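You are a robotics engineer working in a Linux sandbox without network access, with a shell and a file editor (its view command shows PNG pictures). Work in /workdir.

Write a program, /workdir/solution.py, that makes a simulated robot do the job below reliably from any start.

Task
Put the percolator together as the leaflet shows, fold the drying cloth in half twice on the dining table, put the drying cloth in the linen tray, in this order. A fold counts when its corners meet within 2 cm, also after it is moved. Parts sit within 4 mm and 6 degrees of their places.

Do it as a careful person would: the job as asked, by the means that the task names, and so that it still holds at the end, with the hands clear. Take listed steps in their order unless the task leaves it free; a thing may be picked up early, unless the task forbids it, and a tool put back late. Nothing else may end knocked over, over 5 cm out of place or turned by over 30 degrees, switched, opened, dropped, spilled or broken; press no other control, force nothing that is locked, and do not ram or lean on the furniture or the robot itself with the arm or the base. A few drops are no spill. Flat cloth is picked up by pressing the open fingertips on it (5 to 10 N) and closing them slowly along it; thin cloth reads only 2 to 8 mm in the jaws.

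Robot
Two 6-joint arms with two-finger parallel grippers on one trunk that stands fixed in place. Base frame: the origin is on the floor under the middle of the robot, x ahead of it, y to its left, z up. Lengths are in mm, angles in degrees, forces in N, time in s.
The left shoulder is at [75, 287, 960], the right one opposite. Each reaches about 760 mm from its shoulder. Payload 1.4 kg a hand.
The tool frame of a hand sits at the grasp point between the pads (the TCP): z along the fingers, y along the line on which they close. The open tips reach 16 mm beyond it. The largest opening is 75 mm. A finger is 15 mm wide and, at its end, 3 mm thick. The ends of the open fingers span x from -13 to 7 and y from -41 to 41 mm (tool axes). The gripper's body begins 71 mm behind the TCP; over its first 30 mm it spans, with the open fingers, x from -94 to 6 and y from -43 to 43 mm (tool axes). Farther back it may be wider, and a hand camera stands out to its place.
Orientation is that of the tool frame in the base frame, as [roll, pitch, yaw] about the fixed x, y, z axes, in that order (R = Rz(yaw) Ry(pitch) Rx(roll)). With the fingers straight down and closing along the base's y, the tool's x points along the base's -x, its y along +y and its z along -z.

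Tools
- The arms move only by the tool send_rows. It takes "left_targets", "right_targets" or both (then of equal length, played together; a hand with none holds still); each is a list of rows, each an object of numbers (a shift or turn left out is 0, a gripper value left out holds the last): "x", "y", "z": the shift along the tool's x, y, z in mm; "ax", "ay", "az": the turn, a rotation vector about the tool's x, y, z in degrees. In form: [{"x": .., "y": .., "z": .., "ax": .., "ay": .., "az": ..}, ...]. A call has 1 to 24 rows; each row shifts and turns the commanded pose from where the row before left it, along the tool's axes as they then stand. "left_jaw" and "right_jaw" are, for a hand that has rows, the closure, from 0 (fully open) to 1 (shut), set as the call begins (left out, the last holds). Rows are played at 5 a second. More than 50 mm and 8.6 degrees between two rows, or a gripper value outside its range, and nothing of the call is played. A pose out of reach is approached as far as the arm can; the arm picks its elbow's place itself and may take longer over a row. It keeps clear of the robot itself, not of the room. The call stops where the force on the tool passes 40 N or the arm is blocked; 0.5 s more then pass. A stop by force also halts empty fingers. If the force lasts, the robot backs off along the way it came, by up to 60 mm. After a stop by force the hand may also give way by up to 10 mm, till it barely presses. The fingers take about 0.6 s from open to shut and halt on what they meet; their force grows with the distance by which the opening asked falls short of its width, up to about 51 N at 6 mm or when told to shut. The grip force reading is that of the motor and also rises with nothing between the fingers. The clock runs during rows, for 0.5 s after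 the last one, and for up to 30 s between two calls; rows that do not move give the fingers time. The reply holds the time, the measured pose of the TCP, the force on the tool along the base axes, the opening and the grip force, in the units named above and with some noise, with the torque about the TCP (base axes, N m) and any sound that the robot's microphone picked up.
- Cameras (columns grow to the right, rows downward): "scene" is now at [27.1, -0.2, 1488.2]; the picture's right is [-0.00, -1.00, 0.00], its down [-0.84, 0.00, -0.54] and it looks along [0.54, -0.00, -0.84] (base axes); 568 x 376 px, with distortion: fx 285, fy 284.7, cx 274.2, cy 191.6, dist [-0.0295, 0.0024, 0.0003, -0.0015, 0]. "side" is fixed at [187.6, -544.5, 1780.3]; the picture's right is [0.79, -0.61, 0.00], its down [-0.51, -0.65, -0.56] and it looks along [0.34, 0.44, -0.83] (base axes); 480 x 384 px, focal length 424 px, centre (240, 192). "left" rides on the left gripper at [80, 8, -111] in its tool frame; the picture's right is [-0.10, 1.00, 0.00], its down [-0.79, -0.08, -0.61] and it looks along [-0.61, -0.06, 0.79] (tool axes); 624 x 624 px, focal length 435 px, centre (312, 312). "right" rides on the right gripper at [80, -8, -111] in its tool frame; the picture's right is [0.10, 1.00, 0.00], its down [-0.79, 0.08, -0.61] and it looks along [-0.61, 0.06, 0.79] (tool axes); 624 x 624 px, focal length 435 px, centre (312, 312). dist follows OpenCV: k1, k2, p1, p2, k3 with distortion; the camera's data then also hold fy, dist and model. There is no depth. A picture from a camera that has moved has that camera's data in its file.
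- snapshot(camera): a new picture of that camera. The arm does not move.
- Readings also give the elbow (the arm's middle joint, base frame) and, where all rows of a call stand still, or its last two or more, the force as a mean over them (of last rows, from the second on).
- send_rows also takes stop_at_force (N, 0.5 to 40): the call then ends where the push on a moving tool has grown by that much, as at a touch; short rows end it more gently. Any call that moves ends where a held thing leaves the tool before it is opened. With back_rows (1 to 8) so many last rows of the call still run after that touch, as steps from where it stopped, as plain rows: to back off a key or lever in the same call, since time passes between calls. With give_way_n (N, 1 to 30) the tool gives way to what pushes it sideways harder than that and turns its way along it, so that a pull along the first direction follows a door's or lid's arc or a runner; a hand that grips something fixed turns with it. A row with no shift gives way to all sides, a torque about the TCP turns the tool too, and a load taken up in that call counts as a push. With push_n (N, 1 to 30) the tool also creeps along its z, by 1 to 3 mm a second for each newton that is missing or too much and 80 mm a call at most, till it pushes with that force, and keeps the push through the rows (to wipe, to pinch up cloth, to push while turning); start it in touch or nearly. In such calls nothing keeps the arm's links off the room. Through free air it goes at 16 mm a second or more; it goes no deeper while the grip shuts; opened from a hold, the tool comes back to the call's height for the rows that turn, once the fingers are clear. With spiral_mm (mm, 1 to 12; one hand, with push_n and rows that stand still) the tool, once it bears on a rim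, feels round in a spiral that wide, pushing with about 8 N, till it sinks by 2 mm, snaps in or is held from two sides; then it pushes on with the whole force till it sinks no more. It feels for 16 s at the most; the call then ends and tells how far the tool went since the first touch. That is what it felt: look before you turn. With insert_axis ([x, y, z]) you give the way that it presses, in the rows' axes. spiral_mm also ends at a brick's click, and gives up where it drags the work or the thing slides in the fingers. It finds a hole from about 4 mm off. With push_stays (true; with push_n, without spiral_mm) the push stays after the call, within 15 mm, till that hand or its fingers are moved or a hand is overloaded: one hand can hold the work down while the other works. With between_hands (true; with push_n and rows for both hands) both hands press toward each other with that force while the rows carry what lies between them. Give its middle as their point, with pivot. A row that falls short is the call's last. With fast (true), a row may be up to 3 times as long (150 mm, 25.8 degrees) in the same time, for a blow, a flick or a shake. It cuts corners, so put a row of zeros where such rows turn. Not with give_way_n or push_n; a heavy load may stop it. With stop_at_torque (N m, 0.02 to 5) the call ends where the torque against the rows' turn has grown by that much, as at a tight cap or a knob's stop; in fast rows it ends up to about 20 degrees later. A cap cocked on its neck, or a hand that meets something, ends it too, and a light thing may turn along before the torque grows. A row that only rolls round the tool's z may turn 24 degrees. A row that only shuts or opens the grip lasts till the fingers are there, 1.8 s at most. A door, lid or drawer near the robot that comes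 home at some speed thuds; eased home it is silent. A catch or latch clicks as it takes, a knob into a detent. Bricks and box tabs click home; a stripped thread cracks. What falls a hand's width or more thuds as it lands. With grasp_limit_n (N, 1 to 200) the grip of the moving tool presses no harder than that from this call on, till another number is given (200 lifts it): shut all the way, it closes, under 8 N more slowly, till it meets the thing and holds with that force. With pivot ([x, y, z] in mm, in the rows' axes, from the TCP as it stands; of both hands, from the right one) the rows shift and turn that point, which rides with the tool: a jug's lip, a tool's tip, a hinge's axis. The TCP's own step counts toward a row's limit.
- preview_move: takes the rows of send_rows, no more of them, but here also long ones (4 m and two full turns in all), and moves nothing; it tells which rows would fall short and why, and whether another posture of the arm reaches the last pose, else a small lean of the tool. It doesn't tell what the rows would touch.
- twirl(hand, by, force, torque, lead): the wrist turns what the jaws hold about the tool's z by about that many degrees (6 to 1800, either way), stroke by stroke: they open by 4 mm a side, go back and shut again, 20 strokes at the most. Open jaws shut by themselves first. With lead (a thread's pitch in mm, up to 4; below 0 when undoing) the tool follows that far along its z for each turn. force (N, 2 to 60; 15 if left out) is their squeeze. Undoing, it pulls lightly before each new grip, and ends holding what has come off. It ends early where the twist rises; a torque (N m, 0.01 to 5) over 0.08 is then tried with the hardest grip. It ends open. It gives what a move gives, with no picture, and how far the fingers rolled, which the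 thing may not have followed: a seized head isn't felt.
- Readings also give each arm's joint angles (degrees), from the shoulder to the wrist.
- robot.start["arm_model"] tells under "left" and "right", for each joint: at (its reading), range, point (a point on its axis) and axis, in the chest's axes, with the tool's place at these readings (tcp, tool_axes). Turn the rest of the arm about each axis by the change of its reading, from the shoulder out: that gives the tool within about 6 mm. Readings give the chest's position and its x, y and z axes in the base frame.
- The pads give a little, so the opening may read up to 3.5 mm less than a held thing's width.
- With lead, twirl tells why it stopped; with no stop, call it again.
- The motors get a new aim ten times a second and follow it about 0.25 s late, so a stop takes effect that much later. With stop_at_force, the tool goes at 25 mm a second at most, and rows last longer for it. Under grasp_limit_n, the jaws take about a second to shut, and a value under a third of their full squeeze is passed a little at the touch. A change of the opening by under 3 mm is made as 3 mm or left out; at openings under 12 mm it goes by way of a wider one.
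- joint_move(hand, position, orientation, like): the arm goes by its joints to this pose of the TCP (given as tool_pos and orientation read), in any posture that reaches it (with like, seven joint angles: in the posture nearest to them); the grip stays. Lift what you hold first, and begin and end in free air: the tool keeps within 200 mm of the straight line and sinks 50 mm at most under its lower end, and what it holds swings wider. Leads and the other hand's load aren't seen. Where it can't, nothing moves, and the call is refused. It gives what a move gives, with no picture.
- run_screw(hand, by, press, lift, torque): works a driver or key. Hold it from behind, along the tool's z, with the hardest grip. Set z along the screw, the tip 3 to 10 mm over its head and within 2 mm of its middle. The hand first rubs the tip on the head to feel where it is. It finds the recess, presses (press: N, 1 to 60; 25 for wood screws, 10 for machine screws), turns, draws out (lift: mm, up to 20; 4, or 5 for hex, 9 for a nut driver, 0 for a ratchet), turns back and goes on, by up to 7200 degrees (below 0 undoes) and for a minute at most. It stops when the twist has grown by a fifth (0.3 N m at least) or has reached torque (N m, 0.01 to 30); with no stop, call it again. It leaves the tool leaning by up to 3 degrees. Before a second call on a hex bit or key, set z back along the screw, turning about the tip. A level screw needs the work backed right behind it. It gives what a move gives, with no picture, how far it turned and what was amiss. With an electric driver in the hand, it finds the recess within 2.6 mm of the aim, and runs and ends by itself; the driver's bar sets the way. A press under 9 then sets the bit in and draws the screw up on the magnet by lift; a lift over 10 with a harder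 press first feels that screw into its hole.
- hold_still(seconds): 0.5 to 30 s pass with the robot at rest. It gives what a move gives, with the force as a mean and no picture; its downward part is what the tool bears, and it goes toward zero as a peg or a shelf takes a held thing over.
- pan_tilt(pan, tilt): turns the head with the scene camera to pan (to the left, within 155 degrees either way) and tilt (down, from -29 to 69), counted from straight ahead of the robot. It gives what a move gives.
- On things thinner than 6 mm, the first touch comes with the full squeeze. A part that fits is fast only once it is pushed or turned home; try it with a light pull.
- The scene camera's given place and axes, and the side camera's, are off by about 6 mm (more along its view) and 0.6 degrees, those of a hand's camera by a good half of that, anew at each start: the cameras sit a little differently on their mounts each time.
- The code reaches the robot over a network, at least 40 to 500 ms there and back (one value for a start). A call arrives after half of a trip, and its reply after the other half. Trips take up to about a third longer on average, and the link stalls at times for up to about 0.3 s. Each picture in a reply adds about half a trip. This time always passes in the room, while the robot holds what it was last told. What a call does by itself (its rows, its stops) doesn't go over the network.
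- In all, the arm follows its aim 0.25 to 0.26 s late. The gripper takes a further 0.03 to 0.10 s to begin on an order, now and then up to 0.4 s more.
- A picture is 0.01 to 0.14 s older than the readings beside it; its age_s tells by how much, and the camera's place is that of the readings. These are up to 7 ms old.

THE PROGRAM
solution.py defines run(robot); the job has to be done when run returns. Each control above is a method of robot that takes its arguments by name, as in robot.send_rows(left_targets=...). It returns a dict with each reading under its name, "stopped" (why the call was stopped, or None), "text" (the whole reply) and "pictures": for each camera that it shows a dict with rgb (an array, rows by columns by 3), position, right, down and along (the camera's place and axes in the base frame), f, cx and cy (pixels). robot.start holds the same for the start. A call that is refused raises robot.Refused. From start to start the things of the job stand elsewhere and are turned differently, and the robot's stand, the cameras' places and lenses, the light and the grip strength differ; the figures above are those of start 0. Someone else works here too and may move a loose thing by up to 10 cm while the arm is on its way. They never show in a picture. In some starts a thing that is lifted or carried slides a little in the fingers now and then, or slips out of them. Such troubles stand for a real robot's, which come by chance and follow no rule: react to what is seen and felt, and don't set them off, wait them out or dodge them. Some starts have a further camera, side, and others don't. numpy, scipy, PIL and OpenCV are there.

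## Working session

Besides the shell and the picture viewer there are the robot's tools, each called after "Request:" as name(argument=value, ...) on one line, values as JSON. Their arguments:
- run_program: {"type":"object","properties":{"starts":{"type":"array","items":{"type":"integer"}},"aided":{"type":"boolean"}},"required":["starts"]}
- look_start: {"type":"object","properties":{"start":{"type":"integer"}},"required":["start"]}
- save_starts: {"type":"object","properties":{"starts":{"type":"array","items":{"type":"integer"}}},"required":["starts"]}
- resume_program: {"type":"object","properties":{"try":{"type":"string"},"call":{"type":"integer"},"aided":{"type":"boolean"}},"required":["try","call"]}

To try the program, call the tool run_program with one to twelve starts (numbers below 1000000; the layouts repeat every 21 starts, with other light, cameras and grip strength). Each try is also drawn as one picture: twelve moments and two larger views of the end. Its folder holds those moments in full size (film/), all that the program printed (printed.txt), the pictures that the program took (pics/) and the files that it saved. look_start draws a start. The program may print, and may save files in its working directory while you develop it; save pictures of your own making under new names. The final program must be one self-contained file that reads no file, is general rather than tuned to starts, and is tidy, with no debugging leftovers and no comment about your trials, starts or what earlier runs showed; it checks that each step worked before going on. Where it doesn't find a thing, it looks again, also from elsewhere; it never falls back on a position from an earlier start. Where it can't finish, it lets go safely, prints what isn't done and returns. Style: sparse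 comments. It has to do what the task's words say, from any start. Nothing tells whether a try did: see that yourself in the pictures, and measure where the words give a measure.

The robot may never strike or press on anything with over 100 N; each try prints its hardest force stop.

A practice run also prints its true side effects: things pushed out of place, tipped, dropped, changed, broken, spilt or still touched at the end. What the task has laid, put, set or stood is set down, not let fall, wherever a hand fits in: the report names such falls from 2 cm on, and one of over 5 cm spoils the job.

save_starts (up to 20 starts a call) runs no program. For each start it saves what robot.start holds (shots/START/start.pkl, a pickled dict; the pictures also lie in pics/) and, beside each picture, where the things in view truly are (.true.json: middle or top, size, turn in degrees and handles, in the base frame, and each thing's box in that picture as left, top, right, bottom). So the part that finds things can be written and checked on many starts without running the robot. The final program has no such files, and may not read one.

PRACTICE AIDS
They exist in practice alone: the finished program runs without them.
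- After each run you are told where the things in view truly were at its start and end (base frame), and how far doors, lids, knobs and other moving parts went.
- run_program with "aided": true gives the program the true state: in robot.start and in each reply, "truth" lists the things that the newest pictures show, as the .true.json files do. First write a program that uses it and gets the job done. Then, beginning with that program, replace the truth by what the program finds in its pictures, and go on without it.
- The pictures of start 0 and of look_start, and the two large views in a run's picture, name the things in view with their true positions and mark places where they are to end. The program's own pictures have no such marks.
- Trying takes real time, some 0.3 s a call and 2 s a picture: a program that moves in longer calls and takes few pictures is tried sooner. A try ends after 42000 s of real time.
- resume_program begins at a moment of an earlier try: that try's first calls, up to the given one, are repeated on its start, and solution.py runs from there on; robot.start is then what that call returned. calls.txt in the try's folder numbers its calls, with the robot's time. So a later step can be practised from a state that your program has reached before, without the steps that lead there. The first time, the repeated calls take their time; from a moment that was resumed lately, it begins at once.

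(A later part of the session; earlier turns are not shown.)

```bash
cd /workdir && cat dev/src/a_core.py dev/src/a_debug.py && cat dev/x35.py dev/x36.py par.sh cl.sh
```

```text
"""Put the percolator together, fold the drying cloth twice and lay it in the linen tray."""
import itertools
from collections import namedtuple

import cv2
import numpy as np
from scipy.ndimage import distance_transform_edt
from scipy.spatial.transform import Rotation

TABLE = 750.0
EYE = np.eye(3)
UP = EYE[2]
DEG = np.pi / 180
MATCH = 0.5


class Trouble(Exception):
    """A step has failed."""


def rot(vector):
    return Rotation.from_rotvec(np.reshape(vector, (-1, 3))).as_matrix().reshape(np.shape(vector) + (3,))


def rotvec(matrix):
    return Rotation.from_matrix(np.reshape(matrix, (-1, 3, 3))).as_rotvec().reshape(np.shape(matrix)[:-1])


def norm(v):
    return np.linalg.norm(v, axis=-1)


def unit(v):
    return v / (norm(v)[..., None] + 1e-12)


def skew(v):
    return np.cross(EYE, v)


def heading(v):
    return np.arctan2(v[..., 1], v[..., 0]) / DEG


def level(yaw):
    return np.stack([np.cos(yaw * DEG), np.sin(yaw * DEG), 0.0 * yaw], -1)


def grid(*axes):
    return np.stack(np.meshgrid(*axes, indexing="ij"), -1).astype(float)


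def polyline(corners, step):
    corners = np.array(corners, float)
    return np.vstack([np.linspace(a, b, int(norm(b - a) / step) + 2) for a, b in zip(corners, corners[1:])])


def facing(yaw, pitch, spin=0.0):
    """Tool axes with the fingers leaning out from straight down by pitch, toward yaw."""
    turns = [rot(np.multiply.outer(angle, axis) * DEG) for angle, axis in ((yaw, UP), (180.0 - pitch, EYE[1]), (spin, UP))]
    return turns[0] @ turns[1] @ turns[2]


def twists(point, axes):
    """Twists (v, w) of shifts along, and of turns about, three axes through a point."""
    return np.block([[axes, skew(point) @ axes], [np.zeros((3, 3)), axes]])


class Belief:
    """One Gaussian over all that is uncertain: arm errors, camera errors and the places of things."""

    def __init__(self):
        self.mean, self.cov, self.index = np.zeros(0), np.zeros((0, 0)), {}

    def __getitem__(self, name):
        return self.mean[self.index[name]]

    def reset(self, name, mean, spread):
        if name not in self.index:
            self.index[name] = slice(len(self.mean), len(self.mean) + len(spread))
            self.mean, self.cov = np.pad(self.mean, (0, len(spread))), np.pad(self.cov, (0, len(spread)))
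        i = self.index[name]
        self.mean[i] = mean
        self.cov[i, :] = self.cov[:, i] = 0
        self.cov[i, i] = np.diag(np.square(spread))

    def loosen(self, names, spread):
        """Allow for a change that these blocks have all made alike."""
        change = sum(self.place(name, np.diag(spread)) for name in names)
        self.cov = self.cov + change.T @ change

    def place(self, name, block):
        """Widen the derivatives by one block to derivatives by the whole state."""
        whole = np.zeros((len(block), len(self.mean)))
        whole[:, self.index[name]] = block
        return whole

    def save(self):
        return self.mean.copy(), self.cov.copy()

    def restore(self, saved):
        self.mean, self.cov = saved[0].copy(), saved[1].copy()

    def update(self, prior, rows, misses):
        """One Gauss-Newton step from the prior; rows and misses are in standard deviations."""
        mean, cov = prior
        basis, rows = np.linalg.qr(rows)
        misses = basis.T @ misses + rows @ (self.mean - mean)
        gain = np.linalg.solve(rows @ cov @ rows.T + np.eye(len(rows)), rows @ cov).T
        keep = np.eye(len(mean)) - gain @ rows
        self.mean, self.cov = mean + gain @ misses, keep @ cov @ keep.T + gain @ gain.T


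class Arm:
    """Kinematics of one arm, and where its tool truly is."""

    JOINTS = [0, 1, 3, 4, 5, 6]
    MASSES = np.triu(np.tile([1.2, 1.0, 0.4, 0.4, 0.7], (5, 1)))
    ERRORS = np.r_[np.array([0.4, 0.15, 0.5, 1.4, 1.2, 1.7]) * DEG,      # zero points
                   np.array([0.06, 0.05, 0.3, 0.5, 0.3]) * DEG,          # sag per N m
                   np.full(5, 0.2 * DEG),                                # backlash
                   4.5, 4.5, 4.0, 0.6 * DEG, 0.7 * DEG,                  # place of the base
                   0.6, 0.6, 0.6]                                        # link lengths
    SOFTNESS = np.array([0.7, 0.72, 0.75, 4.8, 4.3, 4.5]) * DEG           # give per N m
    PLAY = np.r_[np.array([0.09, 0.015, 0.025, 0.04, 0.07, 0.04]) * DEG, 0.2, 0.2, 0.2]

    def __init__(self, side, start, belief):
        self.side, self.belief = side, belief
        self.mirror = 1 if side == "right" else -1
        model, chest = start["arm_model"][side], np.array(start["chest position"])
        self.zero = np.array(model["at"])[self.JOINTS] * DEG
        self.limits = (np.array(model["range"])[self.JOINTS] + [[3, -3], [3, -3], [12, -3], [3, -3], [4, -4], [4, -4]]).T * DEG
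        self.points = np.array(model["point"])[self.JOINTS] + chest
        self.axes = unit(np.array(model["axis"])[self.JOINTS])
        self.skews = [skew(axis) for axis in self.axes]
        self.tcp = np.array(model["tcp"]) + chest
        self.tcp_axes = rot(rotvec(np.array(model["tool_axes"]).T))
        self.base = self.points[0]
        self.read(start)
        p, R = picture_pose(start["pictures"][side])
        self.mount = (p - self.p) @ self.R, self.R.T @ R
        self.aim, self.load = (self.p, self.R), None
        belief.reset(side, 0, self.ERRORS)
        belief.reset(side + " play", 0, self.PLAY)
        belief.reset(side + " mount", 0, [4, 3.5, 4.5] + [0.35 * DEG] * 3)

    def read(self, reply):
        self.p = np.array(reply[self.side + "_tool_pos"])
        self.R = Rotation.from_euler("xyz", reply[self.side + "_orientation"], degrees=True).as_matrix()
        self.q = np.array(reply[self.side + "_joint angles"])[self.JOINTS] * DEG
        self.width = reply[self.side + "_gripper_width"]
        self.force = np.array(reply[self.side + "_ft_force"])
        self.basis = self.error_basis(*self.chain(self.q))

    def chain(self, q):
        """Tool place, tool axes, joint axes and joint points for a batch of joint angles."""
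        R, shift, axes, points = np.broadcast_to(EYE, q.shape[:-1] + (3, 3)), 0, [], []
        for i, K in enumerate(self.skews):
            axes.append(R @ self.axes[i])
            points.append(R @ self.points[i] + shift)
            angle = (q[..., i] - self.zero[i])[..., None, None]
            R = R @ (EYE + np.sin(angle) * K + (1 - np.cos(angle)) * (K @ K))
            shift = points[-1] - R @ self.points[i]
        return R @ self.tcp + shift, R @ self.tcp_axes, np.stack(axes, -2), np.stack(points, -2)

    def error_basis(self, p, R, axes, points):
        """Twists of the tool per unit of each arm error, and per unit of play."""
        joints = np.concatenate([np.cross(points, axes), axes], -1)
        centres = np.concatenate([(points[..., 1:3, :] + points[..., 2:4, :]) / 2, points[..., 4:, :],
                                  (p + R @ [-40, 0, -90])[..., None, :]], -2)
        levers = self.MASSES @ centres - self.MASSES.sum(1)[:, None] * points[..., 1:, :]
        torque = -0.00981 * np.cross(axes[..., 1:, :], levers)[..., 2:]
        links = unit(np.diff(points[..., 1:5, :], axis=-2)) @ np.eye(3, 6)
        base = np.broadcast_to(twists(self.base, EYE).T, joints.shape)
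        loaded = joints[..., 1:, :]
        return (np.concatenate([joints, loaded * torque, loaded * np.tanh(torque / 0.05), base[..., :5, :], links], -2),
                np.concatenate([joints, base[..., :3, :]], -2))

    def corrected(self, p, R, basis):
        twist = self.belief[self.side] @ basis[0] + self.belief[self.side + " play"] @ basis[1]
        return p + twist[..., :3] + np.cross(twist[..., 3:], p), rot(twist[..., 3:]) @ R

    def pose(self):
        return self.corrected(self.p, self.R, self.basis)

    def tip(self):
        p, R = self.pose()
        return p + 16 * R[:, 2]

    def twist(self):
        return self.belief.place(self.side, self.basis[0].T) + self.belief.place(self.side + " play", self.basis[1].T)

    def true_chain(self, q):
        chain = self.chain(q)
        return self.corrected(*chain[:2], self.error_basis(*chain)) + chain[2:]

    def solve(self, p, R, lever=200.0):
        """Joint angles for a batch of true poses, and by how much they miss; a short lever lets the tool lean."""
        p, R = np.broadcast_arrays(np.asarray(p, float)[..., None], R)
        p = p[..., 0]
        q = np.zeros(p.shape[:-1] + (6,)) + np.array([0, 30, 90, 45, 90, 0]) * DEG
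        q[..., 0] = heading(p - 150 * R[..., 2] - self.base) * DEG * self.axes[0, 2]
        for k in range(24):
            p0, R0, axes, points = self.true_chain(q) if k > 5 else self.chain(q)
            miss = np.concatenate([p - p0, lever * rotvec(R @ R0.swapaxes(-1, -2))], -1)[..., None]
            if k > 5 and np.abs(miss).max() < 0.03:
                break
            J = np.concatenate([np.cross(axes, p0[..., None, :] - points), lever * axes], -1)
            pull = (J @ miss)[..., 0]
            J = J * ~((q <= self.limits[0]) & (pull < 0) | (q >= self.limits[1]) & (pull > 0))[..., None]
            step = np.linalg.solve(J @ J.swapaxes(-1, -2) + 100 * np.eye(6), J @ miss)[..., 0]
            q = np.clip(q + step / np.maximum(1, np.abs(step).max(-1, keepdims=True) / 0.35), *self.limits)
        return q, norm(miss[..., 0])

    def stance(self, tip, R):
        """The pose nearest to these tool axes in which the fingertips reach this place."""
        for _ in range(2):
            R = self.true_chain(self.solve(tip - 16 * R[..., 2], R, lever=25)[0])[1]
        return tip - 16 * R[..., 2], R

    def lead(self, force):
        """The shift and turn of the command that make the fingertips press with this force where they are."""
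        p, R, axes, points = self.chain(self.q)
        led_p, led_R = self.chain(self.q + self.SOFTNESS * (np.cross(axes, self.tip() - points) @ force) / 1000)[:2]
        return led_p - p, led_R @ R.T

    def reading_for(self, p, R):
        """What the readings say when the tool is truly at these poses."""
        chain = self.chain(self.solve(p, R)[0])
        true_p, true_R = self.corrected(*chain[:2], self.error_basis(*chain))
        return p + chain[0] - true_p, chain[1] @ true_R.swapaxes(-1, -2) @ R


def picture_pose(picture):
    axes = np.array([picture["right"], picture["down"], picture["along"]], float).T
    return np.array(picture["position"], float), rot(rotvec(axes))
np.set_printoptions(suppress=True,precision=2,linewidth=200,legacy='1.25')  #D
_LOG=[None,0,0]  #D
def LOG(*a,level=1):  #D
    if _LOG[0] is None: _LOG[0]=open('log.txt','a')  #D
    print(*[round(float(x),2) if isinstance(x,(float,np.floating)) else (' '.join(str(y) for y in x) if isinstance(x,tuple) else x) for x in a],file=_LOG[0],flush=True)  #D
def SHOW(job,view,parts,matches):  #D
    im=view.rgb[...,::-1].copy()  #D
    for b in parts:  #D
        if b.known:  #D
            o=Outline(view,b,job.covers(view))  #D
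            for x in (o.projected()[0] if len(o.points) else []): cv2.circle(im,tuple(np.int32(x*16)),6,(0,0,255) if (matches.get(b.name) or 0)>MATCH else (255,0,255),-1,shift=4)  #D
    _LOG[1]=_LOG[2]; cv2.imwrite(f'v{_LOG[1]:03d}.jpg',im,[1,92])  #D
    LOG(f'  v{_LOG[1]}',view.name,' '.join(f'{k}:{v:.2f}' for k,v in matches.items() if v is not None))  #D
_T={}  #D
_NAMES={'coffee pot':'pot','pump stem':'stem','copper spring':'spring','coffee filter cup':'cup','spreader plate':'plate','coffee pot lid':'lid','amber knob':'knob','drying cloth':'cloth','linen tray':'tray'}  #D
def NOTE(reply):  #D
    _LOG[2]+=1  #D
    for t in reply.get('truth') or []: _T.setdefault(_NAMES.get(t['name'],t['name']),{}).update(t)  #D
def TRUE(name,ref=None):  #D
    if 'centre' not in _T.get(name,{}) or ref and 'centre' not in _T.get(ref,{}): return ''  #D
    t=_T[name]; return str((np.r_[t['centre'][:2],t['foot_top_z'][0]-750]-(np.r_[_T[ref]['centre'][:2],0] if ref else 0)).tolist())+' tilt '+str(t.get('tilt'))  #D
def _classes():  #D
    import sys,types  #D
    m=sys.modules['sol']=types.ModuleType('sol')  #D
    for k,v in list(globals().items()):  #D
        if isinstance(v,type) and v.__module__ in(Belief.__module__,'sol',Part.__module__,Trouble.__module__) and v.__module__!='builtins' or isinstance(v,type) and k in('Belief','Arm','Shape','Part','Tray','Cloth','Flat','Leaflet','Fingers','View','Room','Job','Assembler','Folder','Aided','Drag'): setattr(m,k,v)  #D
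    for k,v in vars(m).items():  #D
        if isinstance(v,type): v.__module__='sol'  #D
def _dump(obj,path):  #D
    import pickle; _classes(); ids={id(s):n for n,s in SHAPES.items()}  #D
    class P(pickle.Pickler):  #D
        def persistent_id(self,o): return ids.get(id(o))  #D
    P(open(path,'wb')).dump(obj)  #D
def _load(path):  #D
    import pickle; _classes()  #D
    class U(pickle.Unpickler):  #D
        def persistent_load(self,n): return SHAPES[n]  #D
    return U(open(path,'rb')).load()  #D
def KEEP(job,name):  #D
    d={k:v for k,v in vars(job).items() if k not in('robot','reply')}  #D
    if d.get('scene'): d['scene'].maps={}  #D
    _dump((d,_LOG[1:]),f'k{_LOG[2]}_{name}.pkl'); LOG('KEEP',name,'call',_LOG[2])  #D
def STATE(job,camera,picture):  #D
    d={k:v for k,v in vars(job).items() if k not in('robot','reply','scene')}; _dump((d,camera,{k:v for k,v in picture.items() if k!='rgb'},dict(_T)),f's{_LOG[2]:03d}.pkl')  #D
def AGAIN(cls,robot,path):  #D
    j=cls.__new__(cls); d,_LOG[1:]=_load(path); vars(j).update(d); j.robot=robot  #D
    for n,p in j.parts.items(): p.shape=SHAPES[n]  #D
    for f in j.fingers.values(): f.__init__(f.arm)  #D
    return j  #D
def CORNERS(job,tag,look=True):  #D
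    if look: job.view('scene')  #D
    if 'own_corners' not in _T.get('cloth',{}): return  #D
    C=np.array(_T['cloth']['own_corners'],float); D=C[[0,2,3]]-C[1]  #D
    LOG('CORNERS',_LOG[2],tag,'spread',int(max(norm(a-b) for a in C for b in C)+.5),'O',(C[1]+getattr(job,'off',0)-[0,0,750]).round(),'rel',D.astype(int).tolist(),'43',(C[3]-C[2]).astype(int).tolist(),'L',(job.left.tip()-[0,0,750]).round(),job.left.width,'R',(job.right.tip()-[0,0,750]).round(),job.right.width); return C  #D
def PICS(job,tag,*cams,look=True):  #D
    for c in cams: job.view(c)  #D
    return CORNERS(job,tag,look)  #D
_PAR={}  #D
def PAR(name,value): return _PAR.get(name,value)  #D


def fake(j):
    P=j.parts; P['lid'].put([0,0,108],1,P['pot']); P['knob'].put([0,0,37.4],1,P['lid'])
def layout(robot):
    import json,glob
    for t in robot.start['truth']:
        if t['name']=='drying cloth': c=np.mean(t['own_corners'],0)
    L=json.load(open('/workdir/dev/layouts.json')); return int(np.argmin(norm(np.array(L)-c[:2])))
def nextpar(key):
    import json,os
    Q=json.load(open('/workdir/dev/queue.json')); q=Q.get(str(key),Q.get('*',[{}]))
    for k in range(999):
        try: os.close(os.open(f'/workdir/dev/taken/{key}_{k}',os.O_CREAT|os.O_EXCL)); break
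        except FileExistsError: pass
    _PAR.update(Q.get('all',{})); _PAR.update(q[k%len(q)]); LOG('PAR',key,str(_PAR))
def run(robot):
    NOTE(robot.start); _LOG[2]=0; nextpar(layout(robot)); j=Folder(robot)
    try:
        j.survey(); fake(j); j.fold(); j.stow()
    except Trouble as e: print('GAVE UP',e); LOG('GAVE UP',e)


def nextpar(key):
    import json,os
    Q=json.load(open('/workdir/dev/queue.json')); q=Q.get(str(key),Q.get('*',[{}]))
    for k in range(999):
        try: os.close(os.open(f'/workdir/dev/taken/{key}_{k}',os.O_CREAT|os.O_EXCL)); break
        except FileExistsError: pass
    _PAR.update(Q.get('all',{})); _PAR.update(q[k%len(q)]); LOG('PAR',key,str(_PAR))
def checkpoint(robot,cls):
    import glob,re
    for f in sorted(glob.glob('/workdir/runs/*/k*.pkl'))[::-1]:
        if int(f.split('/')[3][:3])<95: break
        try: j=AGAIN(cls,robot,f)
        except Exception: continue
        if max(norm(a.p-robot.start[a.side+'_tool_pos']) for a in j.arms.values())<0.6:
            LOG('FROM',f); nextpar(re.search(r'start(\d+)',f)[1]); return j,f.split('_')[-1][:-4]
    raise Exception('no checkpoint')
def run(robot):
    j,name=checkpoint(robot,Folder)
    try: j.stow()
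    except Trouble as e: print('GAVE UP',e); LOG('GAVE UP',e)
#!/bin/bash
rm -rf /workdir/dev/taken; mkdir /workdir/dev/taken; python3 -c "
import json,sys; json.dump(eval(sys.argv[1]),open('/workdir/dev/queue.json','w'))" "$1"
#!/bin/bash
# cloth log of the given run dirs; X = extra pattern
for d in "$@"; do echo "== $d"; grep -E "^PAR|^CORNERS|GAVE|STOP|SHORT|TROUBLE|${X:-zzzz}" runs/$d/log.txt | grep -vE "${V:-zzzz}" | sed -E 's/^CORNERS //; s/  */ /g; s/\. / /g; s/\.\]/]/g; s/\[ /[/g; s/, / /g' | sed -E "${S:-s/ L \[.*//}" | cut -c1-${W:-150}; done
```

```bash
cd /workdir && cat dev/src/d_drive.py
```

```text
def between(start, goal, step, turn=7.5, count=1):
    """Poses along the straight way to the goal, at most a step and a turn apart."""
    swing = rotvec(goal[1] @ start[1].T)
    count = max(count, int(max(norm(goal[0] - start[0]) / step, norm(swing) / DEG / turn)) + 1)
    return [(start[0] + (goal[0] - start[0]) * k / count, rot(swing * k / count) @ start[1]) for k in range(1, count + 1)]


class Driver:
    """Moves the arms in true coordinates and takes the pictures."""

    def __init__(self, robot):
        self.robot, self.belief = robot, Belief()
        self.room = Room(self.belief)
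        self.room.arms = self.arms = {side: Arm(side, robot.start, self.belief) for side in ("left", "right")}
        self.left, self.right, self.parts = self.arms["left"], self.arms["right"], self.room.parts
        self.cloth = Cloth("cloth", self.belief)
        self.fingers = {side: Fingers(arm) for side, arm in self.arms.items()}

    def take(self, reply, moved=()):
        cut_short = reply["stopped"] or "short" in reply["text"]
        for arm in self.arms.values():
            arm.read(reply)
            if cut_short and arm in moved:
                arm.aim = arm.p, arm.R
        self.reply = reply; _LOG[2] += 1  #D
        if "short" in reply["text"]: LOG("SHORT", " | ".join(l for l in reply["text"].splitlines() if "short" in l)[:600])  #D
        if reply["stopped"]: LOG("STOP", reply["stopped"])  #D
        LOG("   t", reply["time"], *[(a.side[0], a.pose()[0].round(1), (a.p - a.aim[0]).round(1), a.force, a.width) for a in moved], level=2)  #D
        return reply["stopped"]

    def play(self, paths, rest=1, **options):
        """Send the arms through these poses, given as the readings count; says why they stopped, if they did."""
        count, rows = max(map(len, paths.values())) + rest, {}
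        for arm, path in paths.items():
            path = [arm.aim] + list(path)
            path += path[-1:] * (count + 1 - len(path))
            rows[arm] = [(dict(zip(("x", "y", "z", "ax", "ay", "az"),
                                   map(float, np.r_[(b[0] - a[0]) @ a[1], rotvec(a[1].T @ b[1]) / DEG]))), b)
                         for a, b in zip(path, path[1:])]
        for k in range(0, count, 24):
            for arm in rows:
                arm.aim = rows[arm][k:k + 24][-1][1]
            targets = {arm.side + "_targets": [row for row, _ in rows[arm][k:k + 24]] for arm in rows}
            stopped = self.take(self.robot.send_rows(**targets, **options), rows)
            if stopped:
                return stopped
        return None

    def glide(self, arm, p, R, step=30.0, **options):
        """Straight to a true pose."""
        return self.play({arm: between(arm.aim, arm.reading_for(p, R), step)}, **options)

    def nudge(self, arm, shift, turn=np.zeros(3), step=20.0, via=(), **options):
        """Shift the commanded pose, by way of points given from the end."""
        end, R, path = arm.aim[0] + shift, rot(turn) @ arm.aim[1], [arm.aim]
        for offset in [*via, 0]:
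            path += between(path[-1], (end + offset, R), step)
        return self.play({arm: path[1:]}, **options)

    def settle(self, arm, p, R, within=1.0, tries=4):
        for _ in range(tries):
            now_p, now_R = arm.pose()
            turn = rotvec(R @ now_R.T)
            if norm(p - now_p) < within and norm(turn) < within * DEG or self.nudge(arm, p - now_p, turn):
                return

    def travel(self, arm, p, R, lever=200.0):
        """To a true pose by a clear way."""
        qs = self.room.route(arm, arm.solve(p, R, lever)[0])
        poses, path, step = list(zip(*arm.chain(qs)[:2])), [arm.aim], 32 if arm.load else 45
        for pose, after in zip(poses, poses[1:] + [None]):
            if after is None or len(between(path[-1], after, step)) > 1:
                path += between(path[-1], pose, step + 3, 8.3)
        stopped = self.play({arm: path[1:]}, rest=2)
        if stopped:
            raise Trouble(f"the {arm.side} arm was stopped on its way: {stopped}")
        if norm(arm.aim[0] - arm.p) > 7 or norm(rotvec(arm.aim[1] @ arm.R.T)) > 2.5 * DEG:
            LOG("RESYNC", arm.aim[0] - arm.p, rotvec(arm.aim[1] @ arm.R.T) / DEG)  #D
            arm.aim = arm.p, arm.R

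    def park(self, arm):
        p = np.array([190, -520 * arm.mirror, 1020.0])
        if norm(arm.pose()[0] - p) > 30:
            self.travel(arm, p, facing(-55 * arm.mirror, 5))

    def jaws(self, arm, width, rest=3, **options):
        return self.play({arm: []}, rest, **{arm.side + "_jaw": float(np.clip(1 - width / 75, 0, 1))}, **options)

    def view(self, camera):
        reply = self.robot.snapshot(camera=camera)
        NOTE(reply); STATE(self, camera, reply["pictures"][camera])  #D
        return View(reply["pictures"][camera], camera, self.belief, self.arms.get(camera))

    def covers(self, view):
        things = [part for part in self.parts.values() if part.known] + [self.room.leaflet, self.fingers.get(view.name)]
        return [thing for thing in things if thing]

    def calibrate(self, arm):
        """Find how the hand's camera sits, from its own fingers."""
        for width in (75, 24, 48):
            self.jaws(arm, width, rest=5)
            view = self.view(arm.side)
            match = track(view, [self.fingers[arm.side]], [])
            LOG("calibrate", arm.side, match, self.belief[arm.side + " mount"])  #D
```

```bash
cd /workdir && cat dev/src/e_find.py dev/src/f_assemble.py
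```

```text
BY_SIZE = ("pot", "lid", "cup", "plate", "stem", "knob", "spring")
SPOTS = grid(np.arange(190, 860, 4), np.arange(-660, 240, 4), [TABLE]).reshape(-1, 3)


class Finder(Driver):
    """Finds the things on the table, and finds them again when they have been moved."""

    def __init__(self, robot):
        super().__init__(robot)
        self.scene, self.pot_votes, self.first_places = None, np.zeros(36), []

    def survey(self):
        for arm in self.arms.values():
            self.park(arm)
            self.calibrate(arm)
        self.overview()
        for name in BY_SIZE:
            if not self.parts[name].sure:
                self.locate(self.parts[name])
        self.first_places = [part.at() for part in self.parts.values()]
        track(self.scene, self.loose(), self.covers(self.scene))
        self.find_furniture(self.scene)

    def overview(self):
        self.park(self.right)
        self.scene = self.view("scene")
        self.find_furniture(self.scene)
        for part in self.loose():
            if not part.sure:
                self.search(self.scene, part)
        self.vote_on_pot(self.scene)
        SHOW(self, self.scene, self.loose(), {})  #D

    def loose(self):
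        return [self.parts[name] for name in BY_SIZE if not self.parts[name].carrier]

    def stack(self):
        return [self.parts[name] for name in BY_SIZE if self.parts[name].seated or name == "pot"]

    def find_furniture(self, view):
        """Find the leaflet and the tray; tells whether the tray was seen."""
        tints, tray = view.tints(), self.room.tray
        foot, yaw, score = self.sweep(view, -np.clip(tints[..., 2], -1.2, 0.3), Leaflet.marks(), (480, 820), (-300, 400), range(-20, 21, 10), 0.1)
        LOG("leaflet", foot, yaw, score)  #D
        if score > 0.7:
            self.room.leaflet = Leaflet(foot, yaw)
        warmth = np.clip(-tints[..., 0] - tints[..., 1], -0.05, 0.5)
        place, yaw, score = self.sweep(view, warmth, tray.marks(), (280, 740), (100, 760), range(-90, 90, 10), 0.05)
        LOG("tray", place, yaw, score)  #D
        if score > 0.45:
            tray.put(place, yaw, 8)
            match = track(view, [tray], [])
            LOG("tray fit", match, self.belief["tray"], TRUE("tray"))  #D
        return score > 0.45

    @staticmethod
    def sweep(view, tone, marks, xs, ys, yaws, floor):
        """The place and yaw at which the marks fit best, coarsely and then finely."""
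        xs, ys = np.arange(*xs, 12), np.arange(*ys, 12)
        for blur in (2.0, 1.5):
            tries, smooth = grid(xs, ys, [TABLE]).reshape(-1, 3), cv2.GaussianBlur(tone, (0, 0), blur)
            scores = np.array([view.match(smooth, marks, tries, yaw, floor) for yaw in yaws])
            k, i = np.unravel_index(scores.argmax(), scores.shape)
            place, yaw = tries[i], yaws[k]
            xs, ys, yaws = place[0] + np.arange(-15, 16, 3), place[1] + np.arange(-15, 16, 3), yaw + np.arange(-8, 9, 2)
        return place, yaw, scores.max()

    @staticmethod
    def colour_fit(view, part, places):
        tone = view.likeness(part.name) - view.likeness("table")
        return view.match(tone, part.shape.marks(), places, heading(places - view.pose()[0]), 0.8)

    def follow(self, view, parts):
        """Fit these parts to a picture. Once the lid hides the pot, it speaks for it."""
        lid = self.parts["lid"]
        covered = lid.seated and lid.carrier in parts
        matches = track(view, [lid] * covered + [part for part in parts if not (covered and part is lid)], self.covers(view))
        if covered and (matches["lid"] or 0) > (matches["pot"] or 0):
            matches["pot"] = matches["lid"]
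        return matches

    def search(self, view, part):
        """Look for a part anywhere in a picture: its colour proposes places, its edges decide."""
        eye, pixels = view.pose()[0], view.project(SPOTS + part.shape.height / 4 * UP)
        glow = cv2.dilate(view.likeness(part.name) * view.free(), None, iterations=4)
        coloured = view.shows(pixels) & (sample(glow, pixels.reshape(2, -1, 2)).ravel() > 0.4)
        places, behind = SPOTS[coloured], view.cast(pixels[coloured])
        others = [cover for cover in self.covers(view) if cover not in (self.stack() if part.name == "pot" else [part])]
        for other in others:
            free = ~other.hides(behind, eye)
            if other in self.room.standing():
                free &= norm((places - other.at())[:, :2]) > other.shape.radius + part.shape.radius - 8
            places, behind = places[free], behind[free]
        if not len(places):
            return False
        scores, before, known, best = self.colour_fit(view, part, places), self.belief.save(), part.known, (0, None)
        for _ in range(4):
            place, score = places[scores.argmax()], scores.max()
            if score < (0.5 if view.arm else 0.3):
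                break
            scores[norm(places - place) < part.shape.radius + 12] = 0
            part.put(place, 40)
            middle = part.at(part.shape.height / 2)
            sight = view.motion(middle[None])[0] @ (part.twist() - view.twist())
            self.belief.update(self.belief.save(), sight * norm(middle - eye) / view.f / (2 + part.shape.height / 40), np.zeros(2))
            match = self.follow(view, [part])[part.name] or 0
            LOG("    candidate", part.name, place[:2], score, match)  #D
            if match > 0.62 and match + score > best[0]:
                best = match + score, self.belief.save()
            self.belief.restore(before)
        part.known = known or bool(best[0])
        if best[0]:
            self.belief.restore(best[1])
            self.belief.loosen([part.name], [1, 1, 0, 0, 0])
            part.sure = bool(view.arm)
            LOG("found", part.name, view.name, part.at())  #D
            if part.name == "pot":
                self.pot_votes *= 0
        return bool(best[0])

    def vote_on_pot(self, view):
        """Which way spout and handle stand out, from all pictures so far."""
        pot, eye = self.parts["pot"], view.pose()[0]
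        if pot.known:
            wings = polyline([(66, 0, 45), (76, 0, 62), (76, 0, 92)], 6)
            points = np.vstack([wings, wings * [-1, 1, 1]]) @ rot(np.outer(np.arange(36) * 5 * DEG, UP)).swapaxes(-1, -2) + pot.at()
            pixels = view.project(points)
            counted = view.shows(pixels) & (sample(view.free(), pixels) > 0.9)
            for part in self.room.standing():
                counted[counted] = ~part.hides(view.cast(pixels[counted]), eye)
            tone = cv2.dilate(np.maximum(view.likeness("pot"), view.tints()[..., 2] < -1.2), None)
            self.pot_votes += ((sample(tone, pixels) - 0.4) * counted).sum(1)
            self.room.pot_yaw = 5.0 * self.pot_votes.argmax()

    def scan(self, view, wanted=None):
        """Fit all loose parts to a hand's picture, and search it for those that are not where they were."""
        parts = [part for part in self.loose() if part.sure]
        for part in parts:
            self.belief.loosen([part.name], [0.4, 0.4, 0, 0, 0])
        matches = self.follow(view, parts)
        for part in self.loose():
            match = matches.get(part.name)
            if match is not None and match < MATCH and self.in_plain_sight(view, part):
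                LOG("DOUBT", part.name, match)  #D
                part.sure = False
            if (not part.sure or part is wanted and (match or 0) < MATCH) and self.search(view, part):
                matches[part.name] = 1.0
        for part in self.loose():
            if part.known and not part.sure and part.name not in matches:
                before, match = self.belief.save(), self.follow(view, [part])[part.name] or 0
                part.sure = match > 0.75 and self.colour_fit(view, part, part.at()[None])[0] > 0.2
                if part.sure:
                    matches[part.name] = match
                else:
                    self.belief.restore(before)
        SHOW(self, view, self.loose(), matches)  #D
        if (matches.get("pot") or 0) > MATCH:
            self.vote_on_pot(view)
        return matches

    def in_plain_sight(self, view, part):
        points = part.shape.marks()[0][:48] + part.at()
        seen = view.shows(view.project(points))
        for cover in self.covers(view):
            if cover is not part:
                seen[seen] = ~cover.hides(points[seen], view.pose()[0])
        return seen.mean() > 0.7

    def lookout(self, arm, target, swing=0.0, height=185.0):
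        """A picture from where this hand's camera has a clear view of the target."""
        swings, pitches = grid(np.arange(-60, 61, 15), np.arange(-14, 56, 8)).reshape(-1, 2).T
        R = facing(heading(target - arm.base) + swings, pitches)
        p = target + height * R[..., 2] / R[:, 2:, 2]
        q, miss = arm.solve(p, R)
        cost = (np.abs(swings - swing) + np.abs(pitches - 10) + 1000 * (miss > 1)
                + 10 * np.maximum(35 - self.room.clearance(arm, q), 0))
        rim = target + 12 * level(np.arange(0, 360, 90)) + 4 * UP
        for part in self.room.standing():
            if norm((part.at() - target)[:2]) > 25:
                cost += [150 * part.hides(rim, eye).mean() for eye in p + R @ arm.mount[0]]
        self.travel(arm, p[cost.argmin()], R[cost.argmin()])
        return self.view(arm.side)

    def locate(self, part):
        """Make sure of where a part stands, looking from more and more places."""
        part.sure = False
        for attempt in range(3):
            for swing in (0, 45, -45):
                if part.known and not part.sure:
                    self.scan(self.lookout(self.right, part.at() * [1, 1, 0] + TABLE * UP, swing), part)
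            if part.sure:
                return
            part.known, pot = part.name == "pot" and part.known, self.parts["pot"]
            if attempt == 1:
                middle = pot.at() if pot.known else self.right.base * [0, 1, 0] + [450, 0, TABLE]
                for yaw, swing in ((0, 45), (-40, -45), (40, 45), (-100, 0), (180, 0), (110, 0)):
                    self.scan(self.lookout(self.right, middle + 150 * level(yaw), swing), part)
                    if part.sure:
                        return
            elif attempt == 0:
                self.overview()
        raise Trouble(f"the {part.name} was not found")


# Per part: the height of the fingertips on it and its width there; the heights of its foot over the table where it
# meets what takes it and where it is seated; what takes it, and its play there.
Step = namedtuple("Step", "grip width entry seat taker play")
STEPS = {
    "stem": Step(106.0, 9.6, 115.0, 4.0, "pot", 1.7),
    "spring": Step(6.0, 17.2, 135.0, 55.0, "stem", 0.7),
    "cup": Step(27.0, 58.0, 135.0, 75.0, "stem", 0.35),
    "plate": Step(5.5, 22.0, 135.0, 115.0, "stem", 0.35),
    "lid": Step(35.0, 29.0, 115.0, 108.0, "pot", 1.2),
    "knob": Step(10.5, 29.7, 153.6, 145.4, "lid", 0.5),
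}
PITCHES = np.arange(0.0, 61.0, 5.0)
SWINGS = np.arange(-100.0, 101.0, 10.0)


def grip_place(name, foot, R):
    return foot + (STEPS[name].grip + 0.35 * jaw_gap(name) * np.abs(R[..., 2:, 1])) * UP - 15 * R[..., 2]


def jaw_gap(name):
    return min(STEPS[name].width + 20, 75)


def held_pitch(part):
    return np.abs(PITCHES - np.arccos(-part.frame[2, 2]) / DEG).argmin()


class Assembler(Finder):
    """Stacks the parts in the pot with the right hand."""

    def stances(self, name, foot, lifts, width, wanted, skip, lean=0.0):
        """For every pitch: the cost and the tool axes of the best stance to hold a part on a plumb line over foot."""
        arm, yaws = self.right, heading(foot - self.right.base) + SWINGS
        R = rot(level(yaws) * lean * DEG) @ facing(yaws, PITCHES[:, None])
        q, miss = arm.solve(grip_place(name, foot + np.reshape(lifts, (-1, 1, 1, 1)) * UP, R), R)
        gap = self.room.clearance(arm, q, width, skip, load=False, table=20).min(0)
        cramped = np.maximum(6 - np.minimum(q - arm.limits[0], arm.limits[1] - q).min((0, -1)) / DEG, 0)
        cost = (40 * np.square(np.maximum(1 - gap / wanted, 0)) + 100 * (gap < 2) + 200 * (miss.max(0) > 0.5)
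                + 1.5 * cramped + 0.05 * np.abs(SWINGS) + 0.4 * abs(lean))
        self.gaps = gap[np.arange(len(PITCHES)), cost.argmin(1)]  #D
        return cost.min(1), R[np.arange(len(PITCHES)), cost.argmin(1)]

    def pick_stances(self, part, foot, leans=(0,)):
        skip = self.stack() + [part] if foot[2] > TABLE + 20 else [part]
        costs, axes = (np.array(column) for column in zip(*(
            self.stances(part.name, foot, (0, 15, 40), jaw_gap(part.name), 14, skip, lean) for lean in leans)))
        return costs.min(0), axes[costs.argmin(0), np.arange(len(PITCHES))]

    def fit_stances(self, part):
        _, width, entry, seat, _, _ = STEPS[part.name]
        lifts = (seat + 12 * (part.name == "spring"), entry, max(entry, 135) + 22)
        return self.stances(part.name, self.parts["pot"].at(), lifts, width + 5, 6, [part] + [p for p in self.stack() if p.seated])

    def plan(self, part):
        """Tool axes for taking the part and for putting it, and the spot for a change of grip where one is needed."""
        pick_cost, pick_R = self.pick_stances(part, part.at(), (0, -12, 12, -24, 24) if part.name == "spring" else (0,))
        fit_cost, fit_R = self.fit_stances(part)
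        fit_cost = fit_cost + 0.25 * np.abs(PITCHES - 10)
        k = (pick_cost + fit_cost).argmin()
        best = pick_cost[k] + fit_cost[k] - 20, pick_R[k], fit_R[k], None
        LOG("plan", PITCHES[k], pick_cost[k], fit_cost[k])  #D
        if pick_cost[k] + fit_cost[k] > (pick_cost + 0.1 * PITCHES).min() + fit_cost.min() + 20:
            for spot in self.free_spots(part):
                spot_cost, spot_R = self.pick_stances(part, spot)
                costs = pick_cost + spot_cost + 0.1 * PITCHES + (spot_cost + fit_cost).min()
                k = costs.argmin()
                if costs[k] < best[0]:
                    best = costs[k], pick_R[k], spot_R[k], spot
                    LOG("plan staged", PITCHES[k], pick_cost[k], spot_cost[k], costs[k], spot)  #D
        if best[0] > 190:
            raise Trouble(f"the {part.name} is out of reach")
        return best[1:]

    def free_spots(self, part, count=8):
        """Bare spots of the table, between the places where things have stood."""
        spots = np.array([a + t * (b - a) for a, b in itertools.permutations(self.first_places, 2) for t in (0, 0.2, 0.4)])
        cloth = np.vstack([self.scene.cloth()[::5], [0, 0, 0]])
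        room = np.minimum(self.room.distance(spots + 15 * UP, [part]), norm(spots[:, None] - cloth).min(1) + 30)
        merit = np.minimum(room - part.shape.radius, 70) - 0.3 * np.abs(norm((spots - self.right.base)[:, :2]) - 430).clip(70)
        merit[room < part.shape.radius + 25] = -np.inf
        for _ in range(count):
            if merit.max() > -np.inf:
                spot = spots[merit.argmax()]
                merit[norm(spots - spot) < 35] = -np.inf
                yield spot

    def sight(self, part):
        """Look at a part that is about to be taken, which must still be where it was."""
        before = part.at()
        self.belief.loosen([part.name], [1.5, 1.5, 0, 0, 0])
        if (self.scan(self.view("right"), part).get(part.name) or 0) < MATCH:
            part.sure = False
        if not part.sure or norm(part.at() - before) > 15:
            raise Trouble(f"the {part.name} is not where it was")

    def pick(self, part, R):
        arm, name = self.right, part.name
        self.jaws(arm, jaw_gap(name))
        self.travel(arm, grip_place(name, part.at() + 42 * UP, R), R)
        for lift in (16, 0):
            self.sight(part)
            self.glide(arm, grip_place(name, part.at() + lift * UP, R), R, 12)
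        self.sight(part)
        self.settle(arm, grip_place(name, part.at(), R), R)
        LOG("miss", (arm.pose()[0] - grip_place(name, part.at(), R)) @ rot(UP * heading(R[:, 1]) * DEG - UP * np.pi / 2))  #D
        self.jaws(arm, 0, rest=8, grasp_limit_n=25)
        LOG("width", arm.width, self.reply["right_grip_force"])  #D
        if not -4.5 < arm.width - STEPS[name].width < 2:
            part.sure = False
            raise Trouble(f"the jaws missed the {name}")
        part.attach(arm)
        arm.load = part
        self.nudge(arm, 30 * UP, step=12)
        self.check(part, first=True)

    def check(self, part, first=False):
        """Measure how the part sits in the hand; tells whether the pot is where it was."""
        arm, belief = self.right, self.belief
        if arm.width < STEPS[part.name].width - 6:
            raise Trouble(f"the {part.name} slipped out")
        view, saved = self.view("right"), belief.save()
        tilts = np.array([0.7, 1] if part.name in ("spring", "knob") else [1.5, 3]) * DEG
        for slid, spread in enumerate(([1 if first else 0.5, 0.7, 0.8, *tilts], [1.5, 1, 5, *(3 * tilts)])):
            belief.reset(part.name, part.hold, spread)
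            match, hold = track(view, [part], self.covers(view))[part.name], belief[part.name].copy()
            belief.restore(saved)
            belief.reset(part.name, hold, np.zeros(5))
            if match is None or match > 0.6:
                break
        if (first or slid) and (match or 0) > MATCH:
            if slid: LOG("SLID", part.hold, hold)  #D
            part.hold = hold
        matches = self.follow_stack(view)
        SHOW(self, view, self.stack() + [part], dict(matches, **{part.name: match}))  #D
        LOG("   off", *self.offset(part), "tilt", part.pose()[1][:2, 2] / DEG, "F", arm.force[2], "hand", hold[:3], hold[3:] / DEG)  #D
        return (matches["pot"] or 0) > MATCH

    def follow_stack(self, view):
        """Fit the pot and the parts in it, which may have shifted within their play."""
        for spread in (0.3, 4.0):
            self.belief.loosen(["pot"], [spread, spread, 0, 0, 0])
            for part in (part for part in self.stack() if part.seated):
                step, shift = STEPS[part.name], 0.7 * self.belief[part.name][:2]
                part.put(np.r_[shift, step.seat - (STEPS[step.taker].seat if step.taker in STEPS else 0)], step.play, part.carrier)
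            matches = self.follow(view, self.stack())
            if matches["pot"] is None or matches["pot"] > MATCH:
                break
        return matches

    def goal(self, part, height):
        """Where on the axis of what takes this part its foot would be at this height over the table."""
        p, R = self.parts[STEPS[part.name].taker].pose()
        return p + R[:, 2] * (TABLE + height - p[2])

    def offset(self, part):
        foot = part.at()
        return (foot - self.goal(part, foot[2] - TABLE))[:2], foot[2] - TABLE

    def steer(self, part, place, hop=True, **options):
        """Bring the held part's foot to a place, upright. A hop leaves the joints' friction alike each time."""
        (foot, R), (tool, tool_R) = part.pose(), self.right.pose()
        turn = np.cross(R[:, 2], UP)
        turn *= hop and norm(turn) > 0.8 * DEG
        via = [7 * UP + 3 * tool_R[:, 1], 3 * UP, 1 * UP] if hop else []
        return self.nudge(self.right, place + rot(turn) @ (tool - foot) - tool, turn, 12, via, rest=2, **options)

    def insert(self, part, bias):
        """Line the part up just over its seat's mouth and lower it; tells whether it went in."""
        entry, arm = STEPS[part.name].entry, self.right
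        for k in range(6):
            self.steer(part, self.goal(part, entry + 2.5 + 3 * (k == 0)) + bias)
            self.check(part)
            offset, height = self.offset(part)
            if norm(offset - bias[:2]) < (0.4 if part.name == "knob" else 0.7) and height < entry + 6:
                break
        self.nudge(arm, (entry - 7 - height) * UP, step=2.5, rest=2)
        self.check(part)
        return self.offset(part)[1] < entry - 3.5

    def lower(self, part, seat):
        """Lower the held part till it bears; gives the height that it has reached."""
        height, stalls = self.offset(part)[1], 0
        while height > seat + 0.3 and stalls < 2:
            target = max(seat - 2.5, height - 25)
            centred = part.name in ("stem", "cup", "lid") and seat > 0 and height < 118 and not stalls
            place = self.parts["pot"].at() if centred else part.at()
            self.steer(part, np.r_[place[:2], TABLE + target], hop=False, stop_at_force=12)
            self.check(part)
            height, before = self.offset(part)[1], height
            stalls += before - height < 1 or height < seat + 1.5
        return height

    def centre(self, cup):
        """By its tube, the cup draws the stem to the middle of the pot."""
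        self.lower(cup, STEPS["cup"].seat + 11)
        for _ in range(4):
            shift = (self.parts["pot"].at() - cup.at()) * [1, 1, 0]
            if norm(shift) > 1.2:
                self.nudge(self.right, shift, rest=2)
                self.check(cup)

    def let_go(self, part, rise):
        self.jaws(self.right, min(STEPS[part.name].width + 7, 75), rest=5)
        self.right.load = None
        part.put(part.at() * [1, 1, 0] + TABLE * UP, 1.5)
        self.nudge(self.right, rise * UP, step=15)

    def set_down(self, part, spot, R):
        arm = self.right
        self.travel(arm, grip_place(part.name, spot + 25 * UP, R), R)
        self.check(part)
        self.steer(part, spot + 12 * UP)
        self.lower(part, 0.0)
        self.let_go(part, 42)

    def fit(self, part, R):
        arm, entry, seat = self.right, STEPS[part.name].entry, STEPS[part.name].seat
        for attempt in range(3):
            self.travel(arm, grip_place(part.name, self.parts["pot"].at(max(entry, 135) + 22), R), R)
            if self.check(part):
                break
            LOG("POT LOST")  #D
            self.locate(self.parts["pot"])
            cost, R = (column[held_pitch(part)] for column in self.fit_stances(part))
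            if cost > 60 or attempt == 2:
                raise Trouble("the pot is not where it was")
        ahead, aside = np.cross(R[:, 1], UP), R[:, 1]
        for x, y in ((0, 0), (0, 0), (1, 0), (-1, 0), (0, 1), (0, -1), (2, 0), (-2, 0), (1, 1), (-1, -1), (1, -1), (-1, 1), (3, 0), (-3, 0)):
            LOG("try", x, y)  #D
            if self.insert(part, (0.7 if part.name == "knob" else 1.3) * (x * ahead + y * aside)):
                if part.name == "cup":
                    self.centre(part)
                if self.lower(part, seat + 13 * (part.name == "spring")) < seat + (18 if part.name == "spring" else 3):
                    self.let_go(part, max(entry - seat + 25, 40))
                    return self.confirm(part)
            self.nudge(arm, (entry + 3 - self.offset(part)[1] + np.clip(arm.p[2] - arm.aim[0][2], 0, 20)) * UP, step=12)
            self.check(part)
        raise Trouble(f"the {part.name} does not go in")

    def confirm(self, part):
        """Look whether a part that was let go has stayed on its seat."""
        part.put(np.zeros(3), 1, self.parts[STEPS[part.name].taker])
        for swing in (None, 30, -30):
            view = self.view("right") if swing is None else self.lookout(self.right, part.at(), swing, 130)
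            matches = self.follow_stack(view)
            SHOW(self, view, self.stack(), matches)  #D
            if (matches[part.name] or 0) > MATCH or not self.in_plain_sight(view, part):
                return
        part.put(part.at() * [1, 1, 0] + TABLE * UP, 20)
        part.known = part.sure = False
        raise Trouble(f"the {part.name} has not stayed in its place")

    def mount(self, part):
        """Take a part to its seat, or to a spot where it can be taken better."""
        for thing in (self.parts["pot"], part):
            if not thing.sure:
                self.locate(thing)
        pick_R, put_R, spot = self.plan(part)
        self.pick(part, pick_R)
        if spot is None:
            self.fit(part, put_R)
        else:
            self.set_down(part, spot, put_R)

    def recover(self, part):
        """After a mishap: rise clear, and end with an empty hand."""
        arm = self.right
        if arm.load and arm.width < STEPS[part.name].width - 6:
            arm.load, part.sure = None, False
            part.put(part.at() * [1, 1, 0] + TABLE * UP, 20)
        elif not arm.load:
            self.jaws(arm, max(arm.width, jaw_gap(part.name)))
        self.nudge(arm, np.clip(TABLE + 180 - arm.pose()[0][2], 10, 110) * UP, step=15)
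        if arm.load:
            self.locate(self.parts["pot"])
            k = held_pitch(part)
            choices = [(cost[k], R[k], spot) for spot in self.free_spots(part, 4) for cost, R in [self.pick_stances(part, spot)]]
            if choices:
                _, R, spot = min(choices, key=lambda choice: choice[0])
                self.set_down(part, spot, R)

    def assemble(self):
        for part in (self.parts[name] for name in STEPS):
            for _ in range(7):
                if not part.seated:
                    KEEP(self, part.name)  #D
                    try:
                        self.mount(part)
                    except Trouble as trouble:
                        LOG("TROUBLE", trouble)  #D
                        self.recover(part)
            if not part.seated:
                raise Trouble(f"the {part.name} is not in its place")
            LOG("SEATED", part.name, part.at() - self.parts["pot"].at(), TRUE(part.name, "pot"))  #D
```

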